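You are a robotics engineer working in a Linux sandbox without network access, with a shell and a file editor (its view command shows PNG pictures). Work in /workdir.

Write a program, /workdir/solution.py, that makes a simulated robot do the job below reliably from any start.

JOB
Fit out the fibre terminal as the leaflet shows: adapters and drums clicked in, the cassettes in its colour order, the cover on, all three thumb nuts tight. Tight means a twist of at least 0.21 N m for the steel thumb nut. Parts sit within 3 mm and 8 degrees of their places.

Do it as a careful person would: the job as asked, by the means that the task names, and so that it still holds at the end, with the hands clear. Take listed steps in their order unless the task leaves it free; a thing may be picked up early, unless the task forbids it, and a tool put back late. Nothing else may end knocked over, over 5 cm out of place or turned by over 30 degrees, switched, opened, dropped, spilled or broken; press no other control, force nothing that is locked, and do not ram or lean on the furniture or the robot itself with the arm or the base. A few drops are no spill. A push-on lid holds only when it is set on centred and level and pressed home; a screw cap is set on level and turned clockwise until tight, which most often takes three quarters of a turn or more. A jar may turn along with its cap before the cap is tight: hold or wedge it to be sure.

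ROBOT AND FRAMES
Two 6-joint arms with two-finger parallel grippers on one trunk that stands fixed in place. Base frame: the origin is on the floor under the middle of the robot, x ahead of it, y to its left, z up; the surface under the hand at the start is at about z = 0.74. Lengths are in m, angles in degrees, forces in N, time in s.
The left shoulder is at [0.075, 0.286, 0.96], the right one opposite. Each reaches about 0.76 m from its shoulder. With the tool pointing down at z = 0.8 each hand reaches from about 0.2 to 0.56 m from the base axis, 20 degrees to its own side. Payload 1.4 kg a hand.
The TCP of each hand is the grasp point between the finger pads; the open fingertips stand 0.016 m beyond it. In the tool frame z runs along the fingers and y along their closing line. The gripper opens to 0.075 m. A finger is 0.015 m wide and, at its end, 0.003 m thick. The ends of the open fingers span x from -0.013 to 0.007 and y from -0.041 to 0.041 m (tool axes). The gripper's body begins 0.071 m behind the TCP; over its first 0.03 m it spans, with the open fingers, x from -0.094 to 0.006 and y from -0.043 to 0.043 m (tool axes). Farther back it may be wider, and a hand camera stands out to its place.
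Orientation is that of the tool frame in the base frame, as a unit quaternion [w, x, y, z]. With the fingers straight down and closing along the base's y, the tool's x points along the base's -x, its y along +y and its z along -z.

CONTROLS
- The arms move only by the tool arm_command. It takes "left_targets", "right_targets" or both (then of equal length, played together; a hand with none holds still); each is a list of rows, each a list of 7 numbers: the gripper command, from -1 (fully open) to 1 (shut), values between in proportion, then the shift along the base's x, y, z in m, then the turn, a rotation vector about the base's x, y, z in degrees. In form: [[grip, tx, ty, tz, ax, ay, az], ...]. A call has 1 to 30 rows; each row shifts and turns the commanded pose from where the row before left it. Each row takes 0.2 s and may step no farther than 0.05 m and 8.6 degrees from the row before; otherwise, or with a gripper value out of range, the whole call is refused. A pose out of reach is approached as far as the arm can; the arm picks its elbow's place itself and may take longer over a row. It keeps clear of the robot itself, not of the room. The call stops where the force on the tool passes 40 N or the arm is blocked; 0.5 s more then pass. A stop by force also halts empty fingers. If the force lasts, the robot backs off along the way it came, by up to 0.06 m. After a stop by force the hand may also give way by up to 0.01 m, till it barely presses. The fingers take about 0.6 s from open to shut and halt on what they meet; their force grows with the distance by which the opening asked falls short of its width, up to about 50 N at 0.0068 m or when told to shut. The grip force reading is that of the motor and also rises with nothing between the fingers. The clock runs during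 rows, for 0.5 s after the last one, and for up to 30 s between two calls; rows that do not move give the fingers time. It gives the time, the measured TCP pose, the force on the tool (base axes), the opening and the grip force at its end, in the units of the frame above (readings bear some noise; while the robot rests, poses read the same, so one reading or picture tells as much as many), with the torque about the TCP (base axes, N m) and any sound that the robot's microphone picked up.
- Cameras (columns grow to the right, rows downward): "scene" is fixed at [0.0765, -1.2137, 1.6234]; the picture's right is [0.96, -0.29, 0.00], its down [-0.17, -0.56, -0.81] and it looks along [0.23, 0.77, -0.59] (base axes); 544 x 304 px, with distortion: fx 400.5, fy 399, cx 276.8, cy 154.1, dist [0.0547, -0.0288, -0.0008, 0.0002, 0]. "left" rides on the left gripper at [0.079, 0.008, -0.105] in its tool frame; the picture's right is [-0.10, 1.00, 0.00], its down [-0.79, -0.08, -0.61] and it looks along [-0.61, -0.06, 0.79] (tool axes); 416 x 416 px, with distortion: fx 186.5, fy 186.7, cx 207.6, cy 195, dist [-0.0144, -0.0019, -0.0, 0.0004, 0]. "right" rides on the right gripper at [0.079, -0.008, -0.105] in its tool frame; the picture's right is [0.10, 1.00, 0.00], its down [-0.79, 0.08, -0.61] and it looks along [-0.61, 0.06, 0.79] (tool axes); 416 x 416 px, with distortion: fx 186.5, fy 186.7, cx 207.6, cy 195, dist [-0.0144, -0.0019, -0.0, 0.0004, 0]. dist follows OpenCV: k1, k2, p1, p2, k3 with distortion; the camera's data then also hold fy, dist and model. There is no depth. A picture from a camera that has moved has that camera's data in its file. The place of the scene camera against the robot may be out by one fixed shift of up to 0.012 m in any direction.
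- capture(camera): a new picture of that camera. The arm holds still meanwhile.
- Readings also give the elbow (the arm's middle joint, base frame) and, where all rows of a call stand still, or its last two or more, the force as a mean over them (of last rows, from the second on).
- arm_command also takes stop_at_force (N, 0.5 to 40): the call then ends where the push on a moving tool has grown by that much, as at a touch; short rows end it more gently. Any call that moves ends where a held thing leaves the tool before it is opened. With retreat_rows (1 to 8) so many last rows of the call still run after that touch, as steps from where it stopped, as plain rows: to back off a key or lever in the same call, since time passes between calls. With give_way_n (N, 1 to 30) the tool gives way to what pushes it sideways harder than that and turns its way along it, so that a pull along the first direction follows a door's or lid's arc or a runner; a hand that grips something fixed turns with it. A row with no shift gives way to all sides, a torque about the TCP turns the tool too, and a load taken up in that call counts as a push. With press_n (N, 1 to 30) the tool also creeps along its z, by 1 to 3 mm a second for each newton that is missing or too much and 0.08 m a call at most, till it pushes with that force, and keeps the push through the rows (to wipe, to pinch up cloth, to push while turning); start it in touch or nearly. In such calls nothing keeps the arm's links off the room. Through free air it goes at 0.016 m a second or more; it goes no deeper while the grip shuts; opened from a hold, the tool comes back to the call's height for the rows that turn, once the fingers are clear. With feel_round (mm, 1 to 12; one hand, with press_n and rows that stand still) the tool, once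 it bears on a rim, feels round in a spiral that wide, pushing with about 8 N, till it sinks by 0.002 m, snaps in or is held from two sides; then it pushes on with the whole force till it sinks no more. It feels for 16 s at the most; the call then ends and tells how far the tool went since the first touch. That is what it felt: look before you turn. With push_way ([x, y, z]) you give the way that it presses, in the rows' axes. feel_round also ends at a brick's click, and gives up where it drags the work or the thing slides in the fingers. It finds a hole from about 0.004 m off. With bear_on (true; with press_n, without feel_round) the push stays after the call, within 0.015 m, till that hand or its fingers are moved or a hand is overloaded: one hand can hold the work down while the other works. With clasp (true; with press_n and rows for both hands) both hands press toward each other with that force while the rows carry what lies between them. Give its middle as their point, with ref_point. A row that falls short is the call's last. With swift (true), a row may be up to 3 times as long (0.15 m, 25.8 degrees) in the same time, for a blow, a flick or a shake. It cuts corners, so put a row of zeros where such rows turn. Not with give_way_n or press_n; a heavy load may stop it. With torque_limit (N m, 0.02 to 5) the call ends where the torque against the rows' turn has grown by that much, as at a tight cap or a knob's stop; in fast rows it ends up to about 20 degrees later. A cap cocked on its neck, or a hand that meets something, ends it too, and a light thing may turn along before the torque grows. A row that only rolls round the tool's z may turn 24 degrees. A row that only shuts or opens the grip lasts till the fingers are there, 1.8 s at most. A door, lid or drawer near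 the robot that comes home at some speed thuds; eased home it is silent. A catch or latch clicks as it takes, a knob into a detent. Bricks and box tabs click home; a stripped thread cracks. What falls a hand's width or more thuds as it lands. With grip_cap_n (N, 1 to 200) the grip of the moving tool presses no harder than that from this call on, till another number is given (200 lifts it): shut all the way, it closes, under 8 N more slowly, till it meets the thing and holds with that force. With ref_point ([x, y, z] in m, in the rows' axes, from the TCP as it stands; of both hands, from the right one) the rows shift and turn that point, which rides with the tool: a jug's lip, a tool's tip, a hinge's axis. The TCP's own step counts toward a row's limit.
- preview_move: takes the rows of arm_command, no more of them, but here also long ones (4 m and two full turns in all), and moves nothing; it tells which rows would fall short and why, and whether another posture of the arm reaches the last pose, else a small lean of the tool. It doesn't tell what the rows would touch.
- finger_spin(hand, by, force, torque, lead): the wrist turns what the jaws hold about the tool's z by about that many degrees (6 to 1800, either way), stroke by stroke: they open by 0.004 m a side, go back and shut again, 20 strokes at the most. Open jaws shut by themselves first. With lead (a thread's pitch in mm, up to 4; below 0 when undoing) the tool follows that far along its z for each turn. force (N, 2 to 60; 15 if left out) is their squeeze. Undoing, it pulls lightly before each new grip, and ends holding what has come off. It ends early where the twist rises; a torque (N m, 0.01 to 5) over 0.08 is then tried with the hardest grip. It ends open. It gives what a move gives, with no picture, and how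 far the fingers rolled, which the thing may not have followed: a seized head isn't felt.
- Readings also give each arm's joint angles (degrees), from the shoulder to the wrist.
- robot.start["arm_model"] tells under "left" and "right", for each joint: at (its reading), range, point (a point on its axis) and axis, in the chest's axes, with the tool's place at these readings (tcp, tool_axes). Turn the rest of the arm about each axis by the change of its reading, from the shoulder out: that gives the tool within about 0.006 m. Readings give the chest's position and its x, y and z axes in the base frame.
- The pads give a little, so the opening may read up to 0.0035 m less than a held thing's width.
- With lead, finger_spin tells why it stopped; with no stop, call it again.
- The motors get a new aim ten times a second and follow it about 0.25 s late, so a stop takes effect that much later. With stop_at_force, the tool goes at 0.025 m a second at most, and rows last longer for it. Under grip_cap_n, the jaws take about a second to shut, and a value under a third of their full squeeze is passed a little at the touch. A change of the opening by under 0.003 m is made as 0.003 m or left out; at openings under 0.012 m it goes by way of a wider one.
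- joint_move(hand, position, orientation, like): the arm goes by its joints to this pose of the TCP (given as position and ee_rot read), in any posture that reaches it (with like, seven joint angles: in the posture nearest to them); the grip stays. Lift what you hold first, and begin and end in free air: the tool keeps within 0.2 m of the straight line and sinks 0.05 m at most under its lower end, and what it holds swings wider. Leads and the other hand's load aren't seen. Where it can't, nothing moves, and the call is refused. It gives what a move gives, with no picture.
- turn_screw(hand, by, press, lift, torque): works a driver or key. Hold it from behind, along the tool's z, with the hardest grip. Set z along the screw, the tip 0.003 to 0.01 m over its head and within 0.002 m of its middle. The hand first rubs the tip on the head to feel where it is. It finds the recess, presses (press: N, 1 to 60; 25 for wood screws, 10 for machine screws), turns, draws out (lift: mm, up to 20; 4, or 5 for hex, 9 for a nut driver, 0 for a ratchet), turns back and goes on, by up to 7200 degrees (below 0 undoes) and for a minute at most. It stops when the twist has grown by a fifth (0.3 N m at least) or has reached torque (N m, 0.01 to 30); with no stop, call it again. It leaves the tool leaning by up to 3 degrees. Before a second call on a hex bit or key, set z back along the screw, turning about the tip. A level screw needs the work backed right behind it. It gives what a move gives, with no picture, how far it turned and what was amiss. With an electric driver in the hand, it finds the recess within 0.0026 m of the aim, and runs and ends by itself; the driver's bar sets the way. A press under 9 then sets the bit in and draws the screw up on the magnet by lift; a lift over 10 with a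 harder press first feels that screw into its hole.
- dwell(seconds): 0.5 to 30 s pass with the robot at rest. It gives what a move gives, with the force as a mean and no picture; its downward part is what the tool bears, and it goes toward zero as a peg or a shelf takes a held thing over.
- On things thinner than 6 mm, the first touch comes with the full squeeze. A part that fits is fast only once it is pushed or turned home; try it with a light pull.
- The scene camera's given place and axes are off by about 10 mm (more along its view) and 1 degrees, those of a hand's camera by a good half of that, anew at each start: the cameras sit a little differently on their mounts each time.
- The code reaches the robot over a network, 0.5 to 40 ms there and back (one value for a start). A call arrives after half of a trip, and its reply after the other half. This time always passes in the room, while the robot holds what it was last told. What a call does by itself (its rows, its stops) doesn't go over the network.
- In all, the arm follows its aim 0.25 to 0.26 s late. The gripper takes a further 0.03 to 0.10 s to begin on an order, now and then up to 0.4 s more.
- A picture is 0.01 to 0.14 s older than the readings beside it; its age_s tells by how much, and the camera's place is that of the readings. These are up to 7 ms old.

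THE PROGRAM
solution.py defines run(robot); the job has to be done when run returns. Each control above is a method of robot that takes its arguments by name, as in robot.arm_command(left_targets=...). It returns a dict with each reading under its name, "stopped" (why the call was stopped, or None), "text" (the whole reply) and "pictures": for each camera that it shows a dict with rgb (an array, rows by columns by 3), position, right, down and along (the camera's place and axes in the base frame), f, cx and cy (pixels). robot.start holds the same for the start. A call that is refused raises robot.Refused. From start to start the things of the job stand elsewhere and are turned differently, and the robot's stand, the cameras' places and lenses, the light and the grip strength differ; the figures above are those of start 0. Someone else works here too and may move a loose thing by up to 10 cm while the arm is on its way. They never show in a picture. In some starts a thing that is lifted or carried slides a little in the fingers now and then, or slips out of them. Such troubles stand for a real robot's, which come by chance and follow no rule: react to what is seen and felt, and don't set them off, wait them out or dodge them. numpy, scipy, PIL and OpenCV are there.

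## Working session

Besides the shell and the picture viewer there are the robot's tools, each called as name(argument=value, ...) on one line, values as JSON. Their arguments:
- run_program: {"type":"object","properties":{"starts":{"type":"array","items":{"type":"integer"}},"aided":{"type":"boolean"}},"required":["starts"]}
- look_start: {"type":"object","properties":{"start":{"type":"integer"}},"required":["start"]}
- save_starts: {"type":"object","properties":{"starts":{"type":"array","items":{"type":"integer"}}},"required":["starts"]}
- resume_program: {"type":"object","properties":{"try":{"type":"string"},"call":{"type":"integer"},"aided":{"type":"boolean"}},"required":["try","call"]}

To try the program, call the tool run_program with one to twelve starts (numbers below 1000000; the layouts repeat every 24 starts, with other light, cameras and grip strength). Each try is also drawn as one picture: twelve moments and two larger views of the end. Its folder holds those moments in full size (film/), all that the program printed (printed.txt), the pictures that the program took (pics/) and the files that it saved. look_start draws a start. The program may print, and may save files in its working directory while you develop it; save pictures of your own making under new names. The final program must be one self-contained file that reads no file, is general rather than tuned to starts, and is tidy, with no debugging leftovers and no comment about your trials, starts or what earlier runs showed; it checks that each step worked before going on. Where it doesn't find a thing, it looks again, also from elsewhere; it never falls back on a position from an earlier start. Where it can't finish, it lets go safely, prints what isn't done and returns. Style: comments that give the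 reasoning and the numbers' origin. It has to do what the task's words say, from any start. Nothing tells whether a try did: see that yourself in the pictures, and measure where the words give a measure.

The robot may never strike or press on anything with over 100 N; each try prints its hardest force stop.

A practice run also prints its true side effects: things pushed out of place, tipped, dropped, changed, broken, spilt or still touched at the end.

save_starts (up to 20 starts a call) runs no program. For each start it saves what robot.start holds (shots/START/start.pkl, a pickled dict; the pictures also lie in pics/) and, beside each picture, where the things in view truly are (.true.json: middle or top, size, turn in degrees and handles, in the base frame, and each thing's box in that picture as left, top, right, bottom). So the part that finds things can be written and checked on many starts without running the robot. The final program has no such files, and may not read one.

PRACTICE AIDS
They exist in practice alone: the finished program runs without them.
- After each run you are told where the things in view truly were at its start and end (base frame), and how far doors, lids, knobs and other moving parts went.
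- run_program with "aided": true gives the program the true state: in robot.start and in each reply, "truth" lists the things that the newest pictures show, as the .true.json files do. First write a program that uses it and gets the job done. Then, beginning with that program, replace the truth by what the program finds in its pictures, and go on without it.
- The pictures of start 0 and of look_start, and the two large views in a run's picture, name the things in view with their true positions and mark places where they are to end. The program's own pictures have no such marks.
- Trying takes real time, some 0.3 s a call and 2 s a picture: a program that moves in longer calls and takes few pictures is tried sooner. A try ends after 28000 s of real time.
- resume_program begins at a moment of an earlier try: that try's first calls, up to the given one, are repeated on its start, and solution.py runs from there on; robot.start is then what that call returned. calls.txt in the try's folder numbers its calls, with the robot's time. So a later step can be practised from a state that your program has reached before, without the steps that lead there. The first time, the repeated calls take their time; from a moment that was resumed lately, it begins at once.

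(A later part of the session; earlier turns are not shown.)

```bash
cd /workdir; sed -n 290,560p src/g_hands.py
```

```text
                    self.wiggle(arm, tool, force, sense)
                    DEV('wiggled', DEV.six(self.offset(seat, grip)))  #dbg
            if height() <= entered:
                # So far down, a part is either in its guides or 9 mm or more beside them.
                self.observe(arm, 2.5)
                DEV('inside', DEV.six(self.offset(seat, grip)))  #dbg
                if height() <= entered + 1.5 and np.hypot(*self.offset(seat, grip)[:2]) < 6.5:
                    break
        else:
            raise Trouble(f"the {seat.name} does not enter its guides")
        # The guides now tell the part's place better than any picture.
        middle = apply(self.place_of(seat, grip.heading), height() * UP)
        arm.grip = inverse(arm.tool) @ frame(middle, arm.load[:3, :3])
        arm.touch(self.over(seat, grip))
        if height() > 3.5 and seat.push:
            self.wiggle(arm, self.over(seat, grip, -4), 2.5, 1)
        clicked = self.press(arm, self.over(seat, grip), seat.push)
        self.let_go(arm, seat)
        self.inspect(arm, seat)
        seat.fast = seat.fast and clicked

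    def wiggle(self, arm, tool, force, sense):
        """Push down with 3 N while a sideways force goes round twice and the part turns a
        little to and fro. This overcomes friction, and the guides' bevels do the rest."""
        centre = frame((tool @ arm.grip)[:3, 3])
        aims = []
        for i, way in enumerate(np.tile(circle(6)[::sense], (2, 1))):
            turn = 0 if arm.thing.kind.round else np.sin(i * np.pi / 2) * min(1.5 * DEG, 1.5 / arm.thing.kind.radius)
            aims.append(arm.aim_for(centre @ flat(0, 0, turn) @ inverse(centre) @ tool, force * way - 3 * UP))
        arm.goal = tool
        arm.play(aims + [arm.aim_for(tool, -3 * UP)])

    def press(self, arm, tool, push):
        """Press with the given force or, without one, harder and harder till it clicks."""
        arm.heard, arm.goal = "", tool
        try:
            for force in [push] if push else (15, 21, 26, 30, 34, 37):
                arm.line(tool, force, stride=12)
                DEV('push', force, (arm.tool - tool)[:3, 3], arm.force, arm.heard)  #dbg
                if "snap" in arm.heard:
                    break
            arm.line(tool, 1.5, stride=25)
        except Trouble as trouble:
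            DEV('press stopped', trouble, arm.heard)  #dbg
            if arm.thing and arm.opening < arm.hold.width - 7:
                self.dropped(arm)
        return bool(push) or "snap" in arm.heard

    def on_seat(self, shot, seat):
        """How far off its seat a picture shows a part, and the share of its edges that agree."""
        thing = seat.thing
        others = self.screens(thing) + [(HOUSING.shape, self.housing.pose)]
        heights = np.arange(-1, seat.depth + 2)[:, None]
        pose, share = shot.search(seat.kind.shape, raised(thing.pose, heights), SEATED, others)
        DEV.fit(shot, seat.kind.name, pose, share, 'seated')  #dbg
        return step_to(thing.pose, pose), share

    def inspect(self, arm, seat):
        """Check that a part sits on its seat, if need be from two more sides; it is fast if it is also right down.

        Seated parts show over 0.6 of their edges, tipped ones under 0.45.
        """
        seat.fast, share = False, None
        for turn in (None, 50, -50):
            shot = self.look(arm) if turn is None else self.look_at(arm, seat.thing.pose[:3, 3], 190, turn)
            pose = self.sight_housing(shot, 7.5 if turn is None else 15)
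            if pose is not None:
                self.set_housing(pose)
                miss, share = self.on_seat(shot, seat)
                DEV('INSPECT', seat.name, DEV.six(miss), share)  #dbg
                self.set_housing(levelled(pose))
                if share > 0.53:
                    seat.fast = miss[2] < 2.5
                    return
        if share is None:
            self.housing_in_doubt = True
            raise Trouble("the housing is not where it was")
        self.lose(seat.thing, "is not on its seat", tumbled=True)

    def poke(self, seat, arm, tool):
        """Press a part home with the shut fingertips; tool is in the axes of the housing."""
        self.travel(arm, raised(self.housing.pose @ tool, OVER_POSTS - tip_height(tool)), 30)
        self.check_housing(self.look(arm), 15)
        arm.settle(raised(self.housing.pose @ tool, 25), (2, 2, 3), 2)
        self.check_housing(self.look(arm), 5)
        arm.settle(raised(self.housing.pose @ tool, 10), opening=SHUT)
        arm.touch(self.housing.pose @ tool)
        clicked = self.press(arm, self.housing.pose @ tool, seat.push)
        arm.line(raised(arm.goal, 40), opening=60)
        self.inspect(arm, seat)
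        return clicked

    # ---- thumb nuts

    def stroke(self, seat, grip):
        """The headings about the grip's own that are in reach and clear, in clockwise order."""
        headings = grip.heading - span(105, 7.5) * DEG
        tools = self.place_of(seat, headings) @ grip.hold.pose
        room = self.clearance(grip.arm, tools, grip.hold.width + GAPE, self.obstacles(seat.thing))
        bad = (grip.arm.leeway(tools) < 6) | (room < -0.5)
        middle = len(headings) // 2
        bad[middle - 3:middle + 4] = False
        runs = np.cumsum(bad)
        DEV('stroke', headings[(runs == runs[middle]) & ~bad][[0, -1]] / DEG, grip.heading / DEG, grip.hold.tilt)  #dbg
        return headings[(runs == runs[middle]) & ~bad]

    def twirl(self, seat, arm, headings, pose, down=0.0, **options):
        """Turn the whole hand about the stud; pose is the tool's on the seat, at heading zero."""
        tools = self.place_of(seat, headings) @ pose
        arm.goal = tools[-1]
        arm.play([arm.aim_for(tool, -down * UP) for tool in tools], **options)

    def start_thread(self, seat, grip):
        """Set the held nut on its stud and turn it till a light pull no longer lifts it off."""
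        arm, headings = grip.arm, self.stroke(seat, grip)[-16:]
        first, last = grip._replace(heading=headings[0]), grip._replace(heading=headings[-1])
        self.bring(seat, first)
        for aside in ASIDES:
            self.land(seat, first, aside)
            pose = frame([0, 0, seat.depth - 3]) @ inverse(arm.grip) @ frame([aside, 0, 0])
            self.wiggle(arm, self.place_of(seat, headings[0]) @ pose, 1.2, 1)
            self.twirl(seat, arm, headings, pose, 3)
            DEV('turned', DEV.six(self.offset(seat, last)))  #dbg
            # Asking for 14 mm more pulls with 4 N at most, which is less than the housing weighs.
            arm.line(self.over(seat, last, seat.depth + 14))
            self.observe(arm, 5)
            DEV('pulled', DEV.six(self.offset(seat, last)), arm.force, arm.wrench[:3])  #dbg
            if self.offset(seat, last)[2] < seat.depth + 3:
                break
            self.twirl(seat, arm, headings[::-1], raised(pose, 17))
        else:
            raise Trouble(f"the {seat.name} does not take its thread")
        arm.touch(self.over(seat, last, seat.depth - 2), 0)
        self.let_go(arm, seat)
        seat.turns = THREAD

    def screw(self, seat, grip):
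        """Run a nut down, and tighten it.

        On the way down the jaws squeeze so lightly that they slip when the nut arrives.
        """
        arm, hold = grip.arm, grip.hold
        headings, pose, wide = self.stroke(seat, grip), raised(hold.pose, 2), hold.width + 12

        def surround(heading):
            self.travel(arm, raised(self.place_of(seat, heading) @ pose, 40), wide)
            self.follow_nut(self.look(arm), seat, 15)
            arm.settle(self.place_of(seat, heading) @ pose, (1.5, 1.5, 2), 3)

        def turn(headings, squeeze, torque, down=0.0):
            """Whether the twist grew by so much (N m) on the way."""
            arm.jaws(SHUT, grip_cap_n=squeeze)
            if abs(arm.opening - hold.width + 1) > 5:
                arm.jaws(wide)
                self.lose(seat.thing, "is not on its stud", tumbled=True)
            try:
                if down:
                    arm.line(arm.goal, down, stride=12)
                self.twirl(seat, arm, headings, pose, down, torque_limit=torque)
                if down:
                    arm.line(arm.goal, stride=12)
            except Stopped as stop:
                DEV('turn stopped', stop, yaw_of(inverse(self.place_of(seat, headings[0]) @ pose) @ arm.tool) / DEG)  #dbg
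                return "torque" in str(stop)
            finally:
                DEV('turn', squeeze, arm.opening, arm.moment[2], arm.wrench[[0, 1, 2, 5]])  #dbg
                arm.jaws(wide)
            return False

        surround(headings[0])
        for _ in range(int(seat.turns * 2 * np.pi / np.ptp(headings)) + 1):
            turn(headings, 8, 0.15)
            seat.turns = max(seat.turns - np.ptp(headings) / (2 * np.pi), 0.5)
            if not arm.in_step:
                break
            self.twirl(seat, arm, headings[::-1], pose)
            self.follow_nut(self.look(arm), seat, 5)
        # One degree a row, or the late stop would add much to the twist. The push keeps
        # the housing from turning along.
        start = grip.heading + 15 * DEG
        surround(start)
        tight = turn(start - np.arange(30) * 1.0 * DEG, 200, TIGHT, 14)
        DEV.nut(self, seat, grip, surround, turn, start, tight)  #dbg
        arm.line(raised(arm.goal, 35))
        self.inspect(arm, seat)
        # Pictures judge a nut's height to 3 mm only, so one that has twice been tight is taken to be down.
        seat.tries += tight
        seat.fast = tight and (seat.fast or seat.tries > 1)

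    def follow_nut(self, shot, seat, reach):
        """The housing may creep under the strokes. Where too little of it shows, it
        will do that the nut is still seen on its place."""
        pose = self.sight_housing(shot, reach)
        if pose is not None:
            self.set_housing(pose)
            DEV('height', DEV.six(self.on_seat(shot, seat)[0])[2])  #dbg
        elif self.on_seat(shot, seat)[1] < 0.5:
            self.housing_in_doubt = True
            raise Trouble("the housing is not where it was")

    # ---- sliding things on the table

    def rake(self, thing, arm, tool, shift):
        """Press the shut fingertips on a part, and draw it along by so much."""
        self.travel(arm, raised(tool, 45), 50)
        point = apply(inverse(thing.pose), apply(tool, TIP[:3, 3]))
        shot, before = self.look(arm), thing.pose
        self.refind(shot, thing, 24)
        self.refind_neighbours(shot, thing)
        after = thing.pose @ flat(0, 0, self.same_heading(thing.kind, before, thing.pose))
        tool = moved(tool, apply(after, point) - apply(before, point))
        if self.clearance(arm, raised(tool, 4)[None], SHUT, self.obstacles(thing))[0] < -2:
            raise Trouble(f"the {thing.kind.name} cannot be drawn as planned")
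        arm.settle(raised(tool, 14), (2, 2, 3), 3, opening=SHUT)
        down = 7 if thing.kind is COVER else 3
        arm.touch(raised(tool, -1), down)
        length = np.linalg.norm(shift)
        tools = [moved(tool, shift * share - UP) for share in np.linspace(0, 1, int(length / 8) + 2)]
        arm.goal = tools[-1]
        # The table rubs with about half the load.
        arm.play([arm.aim_for(pose, down * (0.5 * shift / length - UP)) for pose in tools])
        DEV('raked', thing.kind.name, shift, DEV.six(step_to(arm.goal, arm.tool)))  #dbg
        arm.goal = arm.tool
        arm.line(raised(arm.goal, 45))
        thing.pose = moved(thing.pose, shift)
        self.lose_sight(thing)

    def slide(self, grip, path):
        """Take the housing by a wall and slide it through these poses."""
        arm = grip.arm
        self.travel(arm, raised(tool_for(grip, self.housing.pose), OVER_POSTS - 16), grip.hold.width + 20)
        for reach, height in ((15, 26), (5, 0)):
            self.check_housing(self.look(arm), reach)
            if apart(self.housing.pose, path[0]) > 20:
                raise Trouble("the housing has moved")
            arm.settle(raised(tool_for(grip, self.housing.pose), height), (2, 2, 2), 3)
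        arm.jaws(SHUT, grip_cap_n=200)
        held = inverse(self.housing.pose) @ arm.tool
        if arm.opening < grip.hold.width + 4:
            goal = path[-1]
            try:
                self.drag(arm, held, path)
                # The housing trails the soft arm, so the aim is set beyond by what is still missing.
                for _ in range(2):
                    now = levelled(arm.tool @ inverse(held))
                    DEV('slid', DEV.xyw(path[0]), DEV.xyw(path[-1]), DEV.xyw(now), arm.opening, arm.wrench)  #dbg
                    further = goal @ inverse(now) @ path[-1]
                    if 6 < misplaced(now, path[-1]) < 30 and arm.leeway(further @ held) > -5:
                        self.drag(arm, held, [goal, further])
                        goal = further
            finally:
                self.set_housing(levelled(arm.tool @ inverse(held)))
            arm.goal = arm.tool
            arm.line(arm.goal)
        arm.jaws(grip.hold.width + 20)
        arm.line(raised(arm.goal, OVER_POSTS - 16))
        self.check_housing(self.look(arm), 25)
        self.set_housing(levelled(self.housing.pose))

    def drag(self, arm, held, path):
        """Friction at the housing's four corners, 4.5 N in all, is in part made up for in advance."""
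        feet, aims = HOUSING.corners[::2], []
        for a, b in zip(path, path[1:]):
            ways = apply(b, feet) - apply(a, feet)
            forces = 2.5 / 4 * ways / (np.linalg.norm(ways, axis=1, keepdims=True) + 1)
            for pose in (between(a, b, share) for share in (1 / 3, 2 / 3, 1)):
                tool = raised(pose, self.housing.pose[2, 3]) @ held
                twist = np.cross(apply(pose, feet) - tool[:3, 3], forces)[:, 2].sum()
                aims.append(arm.aim_for(tool, forces.sum(0), twist))
        arm.play(aims)
```

```bash
cd /workdir; cat src/f_bench.py
```

```text
# --------------------------------------------------------------- the bench

CROSSING = 112  # least height of a hand between places: the handle of the fitted cover is 90 high
SURE = 0.57  # true sightings of a part from close by score over 0.6, chance fits under 0.55


def misplaced(A, B):
    """How far the housing's corners lie apart at two poses, or at one and each of many."""
    return np.linalg.norm(apply(A, HOUSING.corners) - apply(B, HOUSING.corners), axis=-1).max(-1)


class Thing:
    """A part, at a pose on the bench or on its seat in the housing, or a fixture.

    The pose of a fallen part is an upright stand-in with the same middle and top.
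    """

    def __init__(self, kind, pose):
        self.kind, self.pose, self.seat = kind, pose, None
        self.held = False
        self.former = []  # poses that it was moved away from
        self.lie = None  # of a fallen part: its true pose in the stand-in's axes
        self.aboard = False  # whether it has fallen into the housing

    @property
    def fallen(self):
        return self.lie is not None

    @property
    def place(self):
        """Its true pose, whichever way up it lies."""
        return self.pose @ self.lie if self.fallen else self.pose

    def gap(self, kind, poses):
        """Room in plan view between this thing and one of that kind at each pose, up to 80 mm."""
        room = np.minimum(self.kind.beyond(self.pose, poses[:, :3, 3]) - kind.radius, 80)
        near = room < 80
        inside = room[near] + kind.radius - kind.half.min()
        room[near] = np.minimum(kind.beyond(poses[near], apply(self.pose, self.kind.outline)).min(-1), inside)
        return np.minimum(room, 80)


class Bench:
    """What is known of the work place, and how the cameras find it out."""

    def __init__(self, robot):
        self.arms = [Arm(robot, name) for name in SHOULDERS]
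        self.housing = Thing(HOUSING, flat(540, 0))  # only where to look first
        self.things = []
        self.mirages = []  # things that a closer look did not find
        self.tumbled = set()  # kinds of which the missing part may lie any way up
        self.fixtures = [Thing(TRUNK, np.eye(4))]
        self.strip = self.leaflet = self.table = None
        self.parked = set()
        self.surveys = 0

    @property
    def loose(self):
        return [thing for thing in self.things if not (thing.seat or thing.held or thing.aboard)]

    @property
    def missing(self):
        return [kind for kind in KINDS if sum(thing.kind is kind for thing in self.things) < kind.count]

    def set_housing(self, pose):
        for thing in self.things:
            if thing.seat or thing.aboard:
                thing.pose = pose @ (thing.seat.pose if thing.seat else inverse(self.housing.pose) @ thing.pose)
        self.housing.pose = pose

    def assign(self, seat, thing):
        seat.thing, seat.fast, seat.tries = thing, False, 0
        thing.seat, thing.pose = seat, self.housing.pose @ seat.pose

    def forget(self, thing):
        self.things.remove(thing)
        if thing.seat:
            thing.seat.thing, thing.seat.fast = None, False

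    def obstacles(self, *but):
        return [t for t in [self.housing] + self.things + self.fixtures if t not in but and not t.held]

    def screens(self, *but):
        """Things that may hide others from a camera."""
        return [(t.kind.shape, t.place) for t in self.things if t not in but and not t.held and t.kind is not COVER]

    def on_table(self, kind, poses):
        """How far the footprint lies inside the table's edges at each pose."""
        corners = apply(poses, kind.outline if kind.round else kind.corners)[..., :2]
        return np.minimum(corners - self.table[0], self.table[1] - corners).min((-1, -2))

    def clearance(self, arm, poses, opening, obstacles, own=None, lean=0.04):
        """The least room round the hand at each pose, beyond a margin, up to 8 mm.

        The margin is 1.5 mm at the fingertips and grows with the distance from
        them, for a tool that leans two degrees more than it should. If the hand comes
        for a part of its own, nothing else may be between the jaws or hide it from the camera;
        but to get at one that has fallen into the housing, the fingers may even brush the walls.
        """
        points = hand_points(opening, arm.mount)
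        solid = len(points)
        if own and not own.aboard:
            jaws = np.transpose(mesh((-5, 5), span(opening / 2, 4), [10]))
            points = np.vstack([points, jaws, np.linspace((0, 0, -8), arm.mount[:3, 3], 16)])
        margin = (-1.5 if own and own.aboard else 1.5) + lean * np.linalg.norm(points - TIP[:3, 3], axis=1)
        world = apply(poses, points)
        room = np.where(points[:, 2] < 0, world[..., 2], np.inf)
        for thing in obstacles:
            hull = thing.kind.hull
            if len(poses) and apart(poses, thing.pose).min() < hull.radius + 200:
                local = apply(inverse(thing.place), world)
                near = ((local > hull.low - 15) & (local < hull.high + 15)).all(-1)
                near[:, solid:] &= thing is not own
                room[near] = np.minimum(room[near], hull.distance(local[near]))
        return np.minimum((room - margin).min(1), 8)

    # ---- moving a camera about

    def look(self, arm):
        return arm.look([(t.kind.hull if t.kind is COVER else t.kind.shape, t.place) for t in self.obstacles()])

    def travel(self, arm, goal, opening=None):
        """Take one hand to a pose, with the other out of its way."""
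        for other in self.arms:
            if other is not arm:
                self.park(other)
        self.parked.discard(arm)
        # At the crossing height the leaflet has leant 40 mm back from its foot.
        fence = apply(self.leaflet.pose, LEAFLET.outline)[:, 0].min() + 20 if self.leaflet else np.inf
        arm.cross(goal, CROSSING, fence, opening)

    def park(self, arm):
        if arm not in self.parked:
            arm.cross(frame([270, 420 * arm.side, 230], pointing(25 * DEG * arm.side, 0)), CROSSING, np.inf)
            self.parked.add(arm)

    def vantages(self, arm, target, distances):
        """Poses that show the target from these distances, 16 degrees from the tool's z,
        in the half of the picture that the fingers leave free; also their tilts and rolls."""
        heading = np.arctan2(*(target - arm.shoulder)[1::-1])
        yaw, tilt, roll, distance = mesh(heading + span(30, 30) * DEG, np.arange(0, 41, 8) * DEG,
                                         span(90, 30) * DEG, distances)
        R = pointing(yaw, tilt, roll)
        sight = arm.mount[:3, 3] + np.outer(distance, [-np.sin(16 * DEG), 0, np.cos(16 * DEG)])
        poses = frame(target - np.einsum("nij,nj->ni", R, sight), R)
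        good = (arm.leeway(poses) > 5) & (poses[:, 2, 3] > CROSSING) & (poses[:, 1, 3] * arm.side > -170)
        good[good] = self.clearance(arm, raised(poses[good], -25), WIDEST, self.obstacles()) > 5
        return poses[good], tilt[good], roll[good]

    def look_at(self, arm, target, distance, turn=0.0):
        """A picture of the target from as steeply above as may be, with a roll near turn (degrees)."""
        poses, tilt, roll = self.vantages(arm, np.asarray(target, float), np.multiply(distance, [1, 1.2, 1.5, 1.9]))
        if not len(poses):
            raise Trouble(f"the {arm.name} camera cannot get a view")
        far = np.linalg.norm(poses[:, :3, 3] - target, axis=1)
        best = poses[np.argmin(tilt / DEG + 0.25 * abs(roll / DEG - turn) + 0.15 * far)]
        self.travel(arm, best, None if arm.thing else WIDEST)
        return self.look(arm)

    def nearest_arm(self, point):
        return min(self.arms, key=lambda arm: abs(arm.shoulder[1] - point[1]) + 80 * (arm in self.parked))

    # ---- the housing, and the arms' errors

    @property
    def covered(self):
        return any(thing.seat and thing.kind is COVER for thing in self.things)

    def sight_housing(self, shot, reach, others=()):
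        """The housing as this picture shows it near where it is expected, or None."""
        # The cover dims the housing's own edges, so under it the coloured parts are fitted too.
        # In milky reflections as few as 0.4 of all edges are then found, and 0.3 by chance.
        dimmed = 0.16 * (self.covered or any(thing.held and thing.kind is COVER for thing in self.things))
        inside = [thing for thing in self.things if dimmed and thing.seat and (thing.seat.fast or thing.kind is COVER)]
        shape = assembly(*(thing.seat for thing in inside))
        others = self.screens(*inside) + list(others)
        best = (None, 0)
        for reach in sorted({reach, 25}):
            pose, share = refind_housing(shot, self.housing.pose, reach, others, shape=shape)
            DEV.fit(shot, 'closed' if self.covered else 'housing', pose, share)  #dbg
            DEV('housing', DEV.six(step_to(self.housing.pose, pose)), share)  #dbg
            # A fit that barely moves the housing needs less evidence than one that does.
            moved_by = misplaced(pose, self.housing.pose)
            level = not self.table or (abs(pose[2, 3]) < 12 and pose[2, 2] > np.cos(3 * DEG))
            merit = level * (share + dimmed - (0.54 if moved_by < 7 else 0.63))
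            best = max(best, (pose, merit), key=lambda result: result[1])
            if merit > 0.14 + dimmed / 2:
                break
        return best[0]

    def seek_housing(self, arm):
        """Look for the housing from one place after another; the picture and its pose in it."""
        for dx, dy, turn in ((0, 0, 0), (0, 0, -60), (-70, 50, 30), (70, -50, -30), (-70, -70, 0), (70, 70, 60)):
            shot = self.look_at(arm, self.housing.pose[:3, 3] + [dx, dy, 0], 360, turn * arm.side)
            pose = self.sight_housing(shot, 25)
            pose = find_housing(shot) if pose is None else pose
            if pose is not None:
                self.set_housing(levelled(pose))
                return shot, pose
        raise Trouble("the housing is not to be seen")

    def calibrate(self):
        """Find each arm's joint offsets from views of the housing in very different postures."""
        sightings = []
        for arm in self.arms:
            shot = Shot(arm.robot.start["pictures"][arm.name], arm)
            arm.balance = arm.balance * shot.white_balance()
            arm.find_fingers([shot])
        for arm in self.arms:
            shot, pose = self.seek_housing(arm)
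            own = [(shot, inverse(shot.pose) @ pose)]
            poses = self.vantages(arm, self.housing.pose[:3, 3], (270, 350))[0]
            angles = backward(arm.shoulder, poses)[0] * [3, 2, 2, 1.5, 1.5, 0.5]  # by their usual ranges
            chosen = [np.linalg.norm(angles - angles.mean(0), axis=1).argmax()]
            while len(chosen) < 7:
                chosen.append(np.linalg.norm(angles[:, None] - angles[chosen], axis=2).min(1).argmax())
            for i in sorted(chosen, key=lambda i: angles[i, 5] * arm.side):
                self.fit_arms(sightings + own)
                self.travel(arm, poses[i])
                shot = self.look(arm)
                pose = self.sight_housing(shot, 25)
                pose = find_housing(shot) if pose is None else pose
                if pose is not None:
                    own.append((shot, inverse(shot.pose) @ pose))
            arm.find_fingers([shot for shot, _ in own])
            sightings += own
        self.fit_arms(sightings)

    def fit_arms(self, sightings):
        """Joint offsets, camera leans and the housing's place that best explain the sightings.

        A sighting is good to about 1 mm and 0.25 degrees, and one far off counts for little.
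        Offsets are expected within 3 degrees, a camera's lean about the fingertips within 0.4.
        """
        def unpack(x):
            for arm, part in zip(self.arms, x[3:].reshape(2, 9)):
                arm.offsets, arm.lean = part[:6], part[6:]
            return flat(*x[:3])

        def misses(x):
            housing = unpack(x)
            steps = [step_to(housing, shot.arm.true_pose(shot.q) @ shot.arm.mount @ seen) for shot, seen in sightings]
            steps = np.array(steps) / np.repeat([1, 0.25 * DEG], 3)
            size = (steps ** 2).mean(1, keepdims=True) / 6 + 1e-9
            steps *= np.sqrt(np.log1p(size) / size)
            return np.r_[steps.ravel(), x[3:] / np.tile(np.repeat([3, 0.4], [6, 3]) * DEG, 2)]

        x = np.concatenate([self.housing.pose[:2, 3], [yaw_of(self.housing.pose)]]
                           + [np.r_[arm.offsets, arm.lean] for arm in self.arms])
        result = least_squares(misses, x, x_scale=np.r_[100, 100, np.ones(19)], method="lm", xtol=1e-4, ftol=1e-4)
        self.set_housing(unpack(result.x))
        DEV('fit_arms', len(sightings), result.x[:2], result.x[2:] / DEG, 'rms', np.sqrt((result.fun[:-18].reshape(-1, 6) ** 2).mean(1)))  #dbg

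    # ---- the table and the loose parts

    def survey(self):
        """Pictures of the whole table. Each further survey takes them from other places."""
        x, y, turn = ((0, 0, 0), (-50, 70, 60), (50, -60, -60), (0, 110, -30))[self.surveys % 4]
        self.surveys += 1
        places = ((500, 130), (340, 130), (340, 400), (500, 400), (660, 400), (660, 130))
        return [self.look_at(arm, [a + x, (b + y) * arm.side, 0], 330, turn)
                for arm in sorted(self.arms, key=lambda arm: arm in self.parked) for a, b in places]

    def map_table(self, shots):
        """Find the table's edges, the dark strip and the leaflet, steep views counting most."""
        xs, ys = np.arange(150, 1000, 3), np.arange(-800, 800, 3)

        def level(z):
            return np.stack(np.broadcast_arrays(xs[:, None], ys, z), -1)

        def share(colour, z):
            grid, votes, weights = level(z), 0, 1e-4
            for shot in shots:
                way = shot.pose[:3, 3] - grid
                weight = shot.shows(grid) * (way[..., 2] / np.linalg.norm(way, axis=-1)) ** 8
                votes = votes + weight * shot.sample(shot.pixels(grid), shot.colours[colour].astype(np.float32))
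                weights = weights + weight
            return votes / weights

        bare = share("table", 0)
        front = xs[np.argmax(bare[:, abs(ys) < 450].mean(1) > 0.5)]
        sides = ys[bare[(xs > front) & (xs < front + 450)].mean(0) > 0.5]
        self.table = [[front, sides.min()], [front + 640, sides.max()]]
        # The strip lies along the front edge, and the leaflet stands at the back. Unlike
        # the black parts, the strip is narrow; and nowhere along it does the table show.
        depth = (xs[:, None] - front) * (ys > sides.min() + 20) * (ys < sides.max() - 20)
        depth = depth * (HOUSING.beyond(self.housing.pose, level(0)) > 15)
        flanks = np.roll(bare, 6, 0) * np.roll(bare, -6, 0)
        narrow = share("black", STRIP.height) * (0.3 + flanks) + 0.5 * share("green", 17) - 1.5 * bare
        narrow = np.where((depth > 30) & (depth < 130), narrow, -1)
        self.strip = Thing(STRIP, best_oblong(narrow, xs, ys, STRIP.half - [0, 2], (6, 12), 90 + span(4, 1)))
        taken = (1 - 2 * bare) * (depth > 390) * (depth < 640)
        self.leaflet = Thing(LEAFLET, best_oblong(taken, xs, ys, LEAFLET.half - [5, 0], (0, 20), -90 + span(12, 1.5)))
        self.fixtures[1:] = [self.strip, self.leaflet]
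        DEV('table', np.ravel(self.table), 'strip', DEV.xyw(self.strip.pose), 'leaflet', DEV.xyw(self.leaflet.pose))  #dbg

    def rests(self, kind, pose):
        """How a part at about this pose may be lying: as it is or, if it is an adapter,
        flat on the table, flat across the strip, or leaning on the strip's end."""
        along, across, _ = (inverse(self.strip.pose) @ pose)[:3, 3]
        past_end = abs(along) - STRIP.half[0]
        if kind not in (SINGLE, TWIN) or abs(across) > 20 or past_end > 25:
            return [pose]
        square = yaw_of(pose) + wrapped(yaw_of(self.strip.pose) - yaw_of(pose), np.pi)
        rests = [flat(*pose[:2, 3], yaw, STRIP.height) for yaw in (yaw_of(pose), square) if past_end < 10]
        if past_end > -15:
            outward = np.sign(along * np.cos(square - yaw_of(self.strip.pose)))
            rests += [flat(*pose[:2, 3], square, 6) @ frame(R=rot(1, outward * tilt * DEG)) for tilt in (16, 25)]
        return rests + [levelled(pose)] * bool(past_end > 0)

    def sight(self, shot, kind, pose, reach, others, akin=True):
        """A loose part's pose in a picture, within reach of a guess, and how sure that is (up to 1).

        It is sought by its colours and, as glare may bleach them, then by its edges.
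        """
        poses = around(pose, span(reach, max(2, reach / 10)), [0] if kind.round else span(reach / 2, 3))
        found = self.sight_at(shot, kind, best_painted(shot, kind, poses, others, akin)[0], others, akin)
        if found[1] < SURE and reach > 5:
            pose = poses[shot.scan(kind.shape, poses, others).argmax()]
            found = max(found, self.sight_at(shot, kind, pose, others, akin), key=lambda result: result[1])
        return found

    def sight_at(self, shot, kind, pose, others, akin):
        results = []
        for rest in self.rests(kind, pose):
            level = rest[2, 2] > np.cos(8 * DEG)
            rest = slid_along_view(shot, pose, step_to(pose, rest))
            poses = around(rest, span(4, max(1, kind.radius / 80)), [0] if kind.round else span(min(8, 400 / kind.radius), 1.5))
            found, share = shot.search(kind.shape, poses, STANDING if level else LEANING, others)
            match = paint_match(shot, kind, found[None], others, akin)[0][0]
            DEV.fit(shot, kind.name, found, share, f'm{match:.2f}')  #dbg
            # The fit may have drifted along the view, and a round part's turn means nothing.
            found = slid_along_view(shot, found, np.r_[found[:3, :3].T @ UP * (rest - found)[2, 3], 0, 0, 0])
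            found = frame(found[:3, 3], rest[:3, :3]) if kind.round else levelled(found, rest[2, 3]) if level else found
            # Edges and colours should agree, but very good edges will do alone. The cover's are faint.
            share += 0.15 * (kind is COVER)
            results.append((found, np.clip(match + 0.1, share - 0.3, share) + 0.05 * level))
        return max(results, key=lambda result: result[1])

    def take_stock(self, shots):
        """Add the parts that these pictures show and that are not yet known.

        A true part shows in most of the pictures that have its place in view, though up to
        30 mm elsewhere; steep views count most.
        """
        def weight(shot, pose):
            return (1 + (apart(shot.pose, pose) / shot.pose[2, 3]) ** 2) ** -2

        def namesakes(pose):
            near = [min(spots[shot], key=lambda s: apart(s[1], pose), default=None) for shot in shots]
            return [(shot, s) for shot, s in zip(shots, near) if s and apart(s[1], pose) < 30]

        def support(pose):
            votes = {shot: match for shot, (match, _) in namesakes(pose)}
            views = [shot for shot in shots if shot in votes or paint_match(shot, kind, pose[None], screens)[1][0]]
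            return np.average([votes.get(shot, 0) for shot in views] + [0], weights=[weight(s, pose) for s in views] + [0.1])

        def claim(pose):
            for shot, taken in namesakes(pose):
                spots[shot] = [s for s in spots[shot] if s is not taken]

        def trust(pose):
            return 0.6 ** sum(t.kind is kind and apart(t.pose, pose) < 20 for t in self.mirages)

        # Upside down, a small part has much the same colours, so it is left to a closer search.
        for kind in (kind for kind in self.missing if kind not in self.tumbled or kind.radius > 40):
            known = [thing for thing in self.things if thing.kind is kind]
            screens = self.screens(*known) + [(HOUSING.shape, self.housing.pose)]
            spots = {shot: spot(shot, kind, 0, screens) for shot in shots}
            for thing in known:
                claim(thing.pose)
            found = []
            while len(found) < kind.count - len(known) + 2:
                rated = [(support(pose) * match ** 0.5 * trust(pose), weight(shot, pose), shot, pose)
                         for shot in shots for match, pose in spots[shot] if self.is_vacant(kind, pose)]
                score, _, shot, pose = max(rated, key=lambda r: r[0] * r[1] ** 0.3, default=(0, 0, 0, 0))
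                if score < 0.25:
                    break
                claim(pose)
                pose, sureness = self.sight(shot, kind, pose, 4, screens, akin=False)
                DEV.stock(kind, score, pose, sureness)  #dbg
                found += [(score * sureness, pose)] if sureness > 0.42 else []
            for _, pose in sorted(found, key=lambda f: -f[0]):
                if kind in self.missing and self.is_vacant(kind, pose):
                    self.things.append(Thing(kind, pose))

    def is_vacant(self, kind, pose):
        """Whether a part could lie here: on the table, and not in something else."""
        others = [t for t in self.obstacles() if t is not self.strip or kind not in (SINGLE, TWIN)]
        return self.on_table(kind, pose) > -15 and all(
            t.gap(kind, pose[None])[0] > -7 - kind.radius / 8 and t.kind.beyond(t.pose, pose[:3, 3]) > 6 for t in others)

    # ---- fallen parts

    def clues(self, shots, kind, but=None):
        """The first picture that shows the housing places it, and the others are brought into agreement."""
        sightings = [(shot, self.sight_housing(shot, 15)) for shot in shots if shot.shows(self.housing.pose[None, :3, 3])[0]]
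        for i, (shot, pose) in enumerate(sighting for sighting in sightings if sighting[1] is not None):
            self.set_housing(self.housing.pose if i else levelled(pose))
            shot.pose, shot.tool = self.housing.pose @ inverse(pose) @ [shot.pose, shot.tool]
        return [Clues(shot, kind, self.obstacles(but)) for shot in shots]

    def suspects(self, clues, place, reach, count):
        """Points within reach of a place where a fallen part may be, the likeliest first."""
        kind = clues[0].kind
        points = np.transpose(mesh(span(reach, 4), span(reach, 4), (8, 16, 26, 38, 52, 68, 84))) + place
        points = points[(points[:, :2] > self.table[0]).all(1) & (points[:, :2] < self.table[1]).all(1)]
        points = points[(points[:, 2] < 20) | (HOUSING.beyond(self.housing.pose, points) < 8)]
        points = points[LEAFLET.beyond(self.leaflet.pose, points) > -20]
        votes, views = np.sum([clue.votes(points) for clue in clues], 0)
        scores, found = votes / (views + 1) - points[:, 2] / 1500, []
        for mirage in (thing for thing in self.mirages if thing.kind is kind and thing.fallen):
            scores[apart(frame(points), mirage.pose) < 15] *= 0.6
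        while len(found) < count and scores.max(initial=0) > 0.1:
            found.append(points[scores.argmax()])
            DEV('suspect', found[-1], scores.max())  #dbg
            scores[np.linalg.norm((points - found[-1]) * [1, 1, 0.4], axis=1) < 8 + kind.radius] = 0
        return found

    def hunt(self, kind, place, shots):
        """The pose of a fallen part in pictures of a place from three sides, or None.

        Steel hardly stands out from the housing, but round parts are quick to try at many places.
        True finds are more than 0.5 sure in the two better pictures, chance fits less.
        """
        clues = self.clues(shots, kind)
        points = self.suspects(clues, place, 140, 14 if kind.round else 3)
        if not points:
            return None
        pose = best_lie(clues, points, all_attitudes(kind), max(6, 0.4 * kind.radius), self.housing.pose)
        DEV('lie', kind.name, DEV.xyw(pose), [round(float(clue.sureness(pose)), 2) for clue in clues])  #dbg
        return pose if np.mean(sorted(clue.sureness(pose) for clue in clues)[1:]) > 0.5 else None

    def sight_fallen(self, shot, thing, reach):
        """Like sight, for the stand-in of a fallen part."""
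        clue, = self.clues([shot], thing.kind, thing)
        lie, offsets = thing.place, span(reach - 4, 10)
        middle = apply(lie, thing.kind.middle)
        pose = best_lie([clue], middle + patch(offsets, offsets, 0), [lie[:3, :3]], 6, self.housing.pose)
        return moved(thing.pose, apply(pose, thing.kind.middle) - middle), clue.sureness(pose) + 0.12
```

```bash
cd /workdir; cat src/e_arm.py
```

```text
# -------------------------------------------------------------------- arms

STIFFNESS = np.array([80, 80, 80, 10, 10, 10]) * 1e3  # N mm a radian, from pressing on the table
LEAST_BEND = 22 * DEG  # with a straighter elbow the arm follows its rows late and badly
MOST_BEND = 143 * DEG  # beyond it the wrist meets the arm's own base
WIDEST = 75.0
SHUT = 0.0
# The robot stops short of its own beam, a box with this far corner. Spheres (x, y, z in
# tool axes, radius) give the poses that preview_move refuses for that, to within 10 mm.
BEAM = np.array([145, 412, 103])
SPHERES = np.array([(91, 0, -121, 33), (-45, 0, -150, 68), (-11, 25, -31, 57), (-11, -25, -31, 57),
                    (-79, 50, -53, 34), (-79, -50, -53, 34)])


class Arm:
    """One arm. Its true joint angles are the readings plus offsets that calibration finds."""

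    def __init__(self, robot, name):
        self.robot, self.name, self.shoulder = robot, name, SHOULDERS[name]
        self.side = np.sign(self.shoulder[1])
        self.offsets = np.zeros(6)
        self.read(robot.start)
        picture = robot.start["pictures"][name]
        axes = Rotation.from_matrix(np.transpose([picture[k] for k in ("right", "down", "along")]))
        self.lean = np.zeros(3)
        self.bracket = inverse(self.tool) @ frame(np.multiply(picture["position"], 1e3) - TABLE, axes.as_matrix())
        self.eye = self.bracket[:3, 3]  # where the robot takes the camera to be
        self.aim, self.goal, self.asked = self.q, self.tool, WIDEST
        self.trim = np.zeros(3)  # shift of the aim that makes up for friction and sag
        self.weight = 0.0  # of what is held, in N
        self.thing = self.hold = self.grip = None  # what is held, how, and its pose in the tool's axes
        self.seen = None  # that pose as pictures show it, with their errors
        self.heard = ""
        self.balance = np.ones(3)  # gains of the camera's colours
        self.table_colour = np.log(TABLE_COLOUR)  # as this camera last saw it
        self.in_step = True  # whether the robot's commanded pose is known to be self.aim

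    def read(self, reply):
        """Take in the readings. The position has the finest steps, so it is trusted most."""
        w, x, y, z = reply[self.name + "_ee_rot"]
        angles = np.delete(reply[self.name + "_joint angles"], 2) - [0, 0, 0, 0, 90, 0]
        angles = angles * DEG * [-self.side, 1, 1, 1, -self.side, -self.side]
        position = np.multiply(reply[self.name + "_position"], 1e3) - TABLE
        pose, J = forward(self.shoulder, angles)
        turn = rot_vector(Rotation.from_quat([x, y, z, w]).as_matrix() @ pose[:3, :3].T)
        scale = np.r_[[1 / 0.1] * 3, [1 / 0.0006] * 3]  # rounding of the readings: mm, radians
        A, b = J * scale[:, None], np.r_[position - pose[:3, 3], turn] * scale
        self.q = angles + np.linalg.solve(A.T @ A + np.eye(6) / 0.0006 ** 2, A.T @ b)
        self.opening = reply[self.name + "_grip_width"] * 1e3
        self.force = np.array(reply[self.name + "_contact_force"], float)
        self.moment = np.array(reply[self.name + "_moment"], float)  #dbg

    def true_pose(self, q):
        return forward(self.shoulder, q + self.offsets)[0]

    @property
    def mount(self):
        """The camera's pose in the tool's axes; a lean about the fingertips keeps them where they are seen."""
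        return nudged(TIP, np.r_[0, 0, 0, self.lean]) @ inverse(TIP) @ self.bracket

    @property
    def tool(self):
        return self.true_pose(self.q)

    @property
    def load(self):
        """The pose of what is held."""
        return self.tool @ self.grip

    @property
    def wrench(self):
        """Force (N) and torque (N mm) of the tool, from how far the joints trail their aim."""
        J = forward(self.shoulder, self.q + self.offsets)[1]
        return np.linalg.solve(J.T, STIFFNESS * (self.aim - self.q))

    def leeway(self, poses):
        """How far (mm) these poses lie inside the arm's working range.

        The range ends where the elbow is nearly straight or sharply bent, at the beam, in
        front of the other arm, and 3 degrees before each stop; there a degree counts as 3 mm.
        """
        q, short = backward(self.shoulder, poses)
        read = q - self.offsets
        stops = np.minimum(read - RANGES[:, 0], RANGES[:, 1] - read).min(-1) - 3 * DEG
        stops = np.minimum(stops, MOST_BEND - read[..., 2])
        slack = (UPPER_ARM + FOREARM) * (1 - np.cos((LEAST_BEND + self.offsets[2]) / 2))
        centres = apply(poses, SPHERES[:, :3])
        centres[..., 1] = abs(centres[..., 1])
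        beam = (np.linalg.norm(np.maximum(centres - BEAM, 0), axis=-1) - SPHERES[:, 3]).min(-1) - 10
        return np.min([3 * stops / DEG, -short - slack, beam, poses[..., 1, 3] * self.side + 240], 0)

    def aim_for(self, pose, push=(0, 0, 0), twist=0.0):
        """The reading to ask for so that the tool comes to the pose and pushes with
        that force and that twist (N mm) about the vertical."""
        q = backward(self.shoulder, moved(pose, self.trim), LEAST_BEND + self.offsets[2] - 3 * DEG)[0]
        wrench = np.r_[np.add(push, self.weight * UP), 0, 0, twist]
        aim = q - self.offsets + forward(self.shoulder, q)[1].T @ wrench / STIFFNESS
        return np.clip(aim, RANGES[:, 0] + DEG, RANGES[:, 1] - DEG)

    def take_in(self, reply):
        self.read(reply)
        self.heard += " ".join(line for line in reply["text"].splitlines() if line.startswith("heard"))
        if reply["stopped"]:
            self.fall_out(reply["stopped"])

    def fall_out(self, why):
        self.aim, self.goal, self.trim, self.in_step = self.q, self.tool, np.zeros(3), False
        raise Stopped(f"the {self.name} arm: {why}")

    def check_arrival(self, within):
        """Rows that the robot cuts short are not reported, so the pose is checked."""
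        if np.linalg.norm((self.goal - self.tool)[:3, 3]) > within:
            self.fall_out("it did not get to its place")

    def play(self, aims, opening=None, stride=45, **options):
        """Go through the aims by the joints, in rows of at most stride mm, 8 degrees, and 11 at a joint."""
        self.asked = self.asked if opening is None else min(opening, WIDEST)
        rows, last = [], forward(self.shoulder, self.aim)[0]
        for aim in aims:
            for count in itertools.count(int(abs(aim - self.aim).max() / (11 * DEG)) + 1):
                poses = [last] + [forward(self.shoulder, q)[0] for q in np.linspace(self.aim, aim, count + 1)[1:]]
                steps = np.array([np.r_[b[:3, 3] - a[:3, 3], rot_vector(b[:3, :3] @ a[:3, :3].T) / DEG]
                                  for a, b in zip(poses, poses[1:])])
                if (np.linalg.norm(steps.reshape(-1, 2, 3), axis=2) <= [stride, 8.2]).all():
                    break
            rows += [[1 - 2 * self.asked / WIDEST, *(s[:3] / 1e3), *s[3:]] for s in steps]
            self.aim, last = aim, poses[-1]
        for i in range(0, len(rows), 30):
            targets = {self.name + "_targets": np.array(rows[i:i + 30]).tolist()}
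            self.take_in(self.robot.arm_command(**targets, **options))

    def line(self, goal, down=0.0, **options):
        """Move in a straight line, ending with a downward push of so many N."""
        step = step_to(self.goal, goal)
        count = int(max(np.linalg.norm(step[:3]) / 25, np.linalg.norm(step[3:]) / (7 * DEG))) + 1
        shares = np.arange(1, count + 1) / count
        aims = [self.aim_for(between(self.goal, goal, s), -down * UP * (s == 1)) for s in shares]
        self.goal = goal
        self.play(aims, **options)

    def touch(self, goal, down=3.0):
        """Come down onto something at 25 mm a second; four times that may strike with 40 N.

        The push is added only then, as in free air it would bend the wrist aside.
        """
        self.line(goal, stride=5)
        if down:
            self.line(goal, down, stride=5)

    def cross(self, goal, height, fence, opening=None):
        """Go straight up, across by the joints, and straight down to the goal. On the way
        across, the hand and its load stay above the height and short of x = fence."""
        bulk = hand_points(WIDEST, self.mount)
        if self.thing:
            bulk = np.vstack([bulk, apply(self.grip, self.thing.kind.corners)])

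        def column(pose):
            rise = max(height - apply(pose, bulk)[:, 2].min(), 0)
            return [raised(pose, z) for z in np.linspace(0, rise, int(np.ceil(rise / 35)) + 1)]

        up, down = column(self.goal), column(goal)[::-1]
        if not self.in_step:
            self.play([self.aim_for(pose) for pose in up])
            self.fall_in()
            up = up[-1:]
        a, b = (backward(self.shoulder, pose, LEAST_BEND)[0] for pose in (up[-1], down[0]))
        count = int(max(apart(up[-1], down[0]) / 80, abs(b - a).max() / (25 * DEG))) + 1
        across = [column(forward(self.shoulder, q)[0])[-1] for q in np.linspace(a, b, count + 1)[1:-1]]
        across = [moved(pose, [min(fence - apply(pose, bulk)[:, 0].max(), 0), 0, 0]) for pose in across]
        self.goal, self.trim = goal, np.zeros(3)
        self.play([self.aim_for(pose) for pose in up[1:] + across + down + [goal]], opening)
        self.check_arrival(30)

    def fall_in(self):
        """A stop leaves the commanded pose unknown; a joint move to the present aim sets it anew."""
        pose = forward(self.shoulder, self.aim)[0]
        x, y, z, w = Rotation.from_matrix(pose[:3, :3]).as_quat()
        position = ((pose[:3, 3] + TABLE) / 1e3).tolist()
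        with contextlib.suppress(self.robot.Refused):  # then it is tried again on the next way
            self.take_in(self.robot.joint_move(hand=self.name, position=position, orientation=[w, x, y, z]))
            self.in_step = True

    def settle(self, goal, within=(1.0, 1.0, 2.0), tries=4, **options):
        """Move to a pose in free air and correct the aim till the readings agree with it."""
        for _ in range(tries):
            self.line(goal, **options)
            miss = goal[:3, 3] - self.tool[:3, 3]
            if (abs(miss) < within).all():
                break
            self.trim = self.trim + 0.7 * np.clip(miss, -8, 8)
        self.check_arrival(14)

    def jaws(self, opening, **options):
        self.play([self.aim], opening, **options)

    def look(self, clutter):
        """A picture may be 0.14 s older than the readings, so it is only taken with the arm at rest."""
        for _ in range(6):
            before = self.tool
            self.read(self.robot.dwell(seconds=0.5))
            if np.linalg.norm((self.tool - before)[:3, 3]) < 1:
                break
            DEV('still moving', (self.tool - before)[:3, 3])  #dbg
        shot = Shot(self.robot.capture(camera=self.name)["pictures"][self.name], self, clutter)
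        DEV.shot(shot)  #dbg
        return shot

    def find_fingers(self, shots):
        """Set the camera's place on its mount by the outlines of the open fingers.

        It may be 20 mm off, mostly along the view. The fingers are darker than
        nearly anything behind them, so only clear edges count.
        """
        def outline(opening):
            corners = [(FINGER_OUTLINE + [0, opening / 2, 0]) * [1, side, 1] for side in (-1, 1)]
            return Shape(lines=[pair for c in corners for pair in zip(c, c[1:])], spacing=1)

        views = [(shot, outline(shot.opening)) for shot in shots]
        shifts = np.transpose(mesh(span(9, 1), span(9, 1), span(22, 2))) @ self.mount[:3, :3].T
        scores = 0
        for shot, shape in views[:4]:
            shot.refresh()
            shot.fingers[:] = False
            scores = scores + shot.scan(shape, shot.tool @ frame(shifts), most=60)
        shift = shifts[scores.argmax()]
        for radius in (3, 2, 1.5, 1.5):
            found = []
            for shot, shape in views:
                off, weight, J = shot.measure(shot.tool @ frame(shift), *shape.edges(self.mount[:3, 3]), radius)
                found.append(np.c_[J[:, :3], off, weight ** 2 / (1 + (off / (0.3 * radius)) ** 2)])
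            J, off, weight = np.split(np.vstack(found), [3, 4], axis=1)
            shift = shift + np.linalg.solve(J.T @ (J * weight) + 0.01 * np.eye(3), J.T @ (weight * off)).ravel()
        self.bracket = moved(self.bracket, -shift)
        for shot in shots:
            shot.refresh()
```

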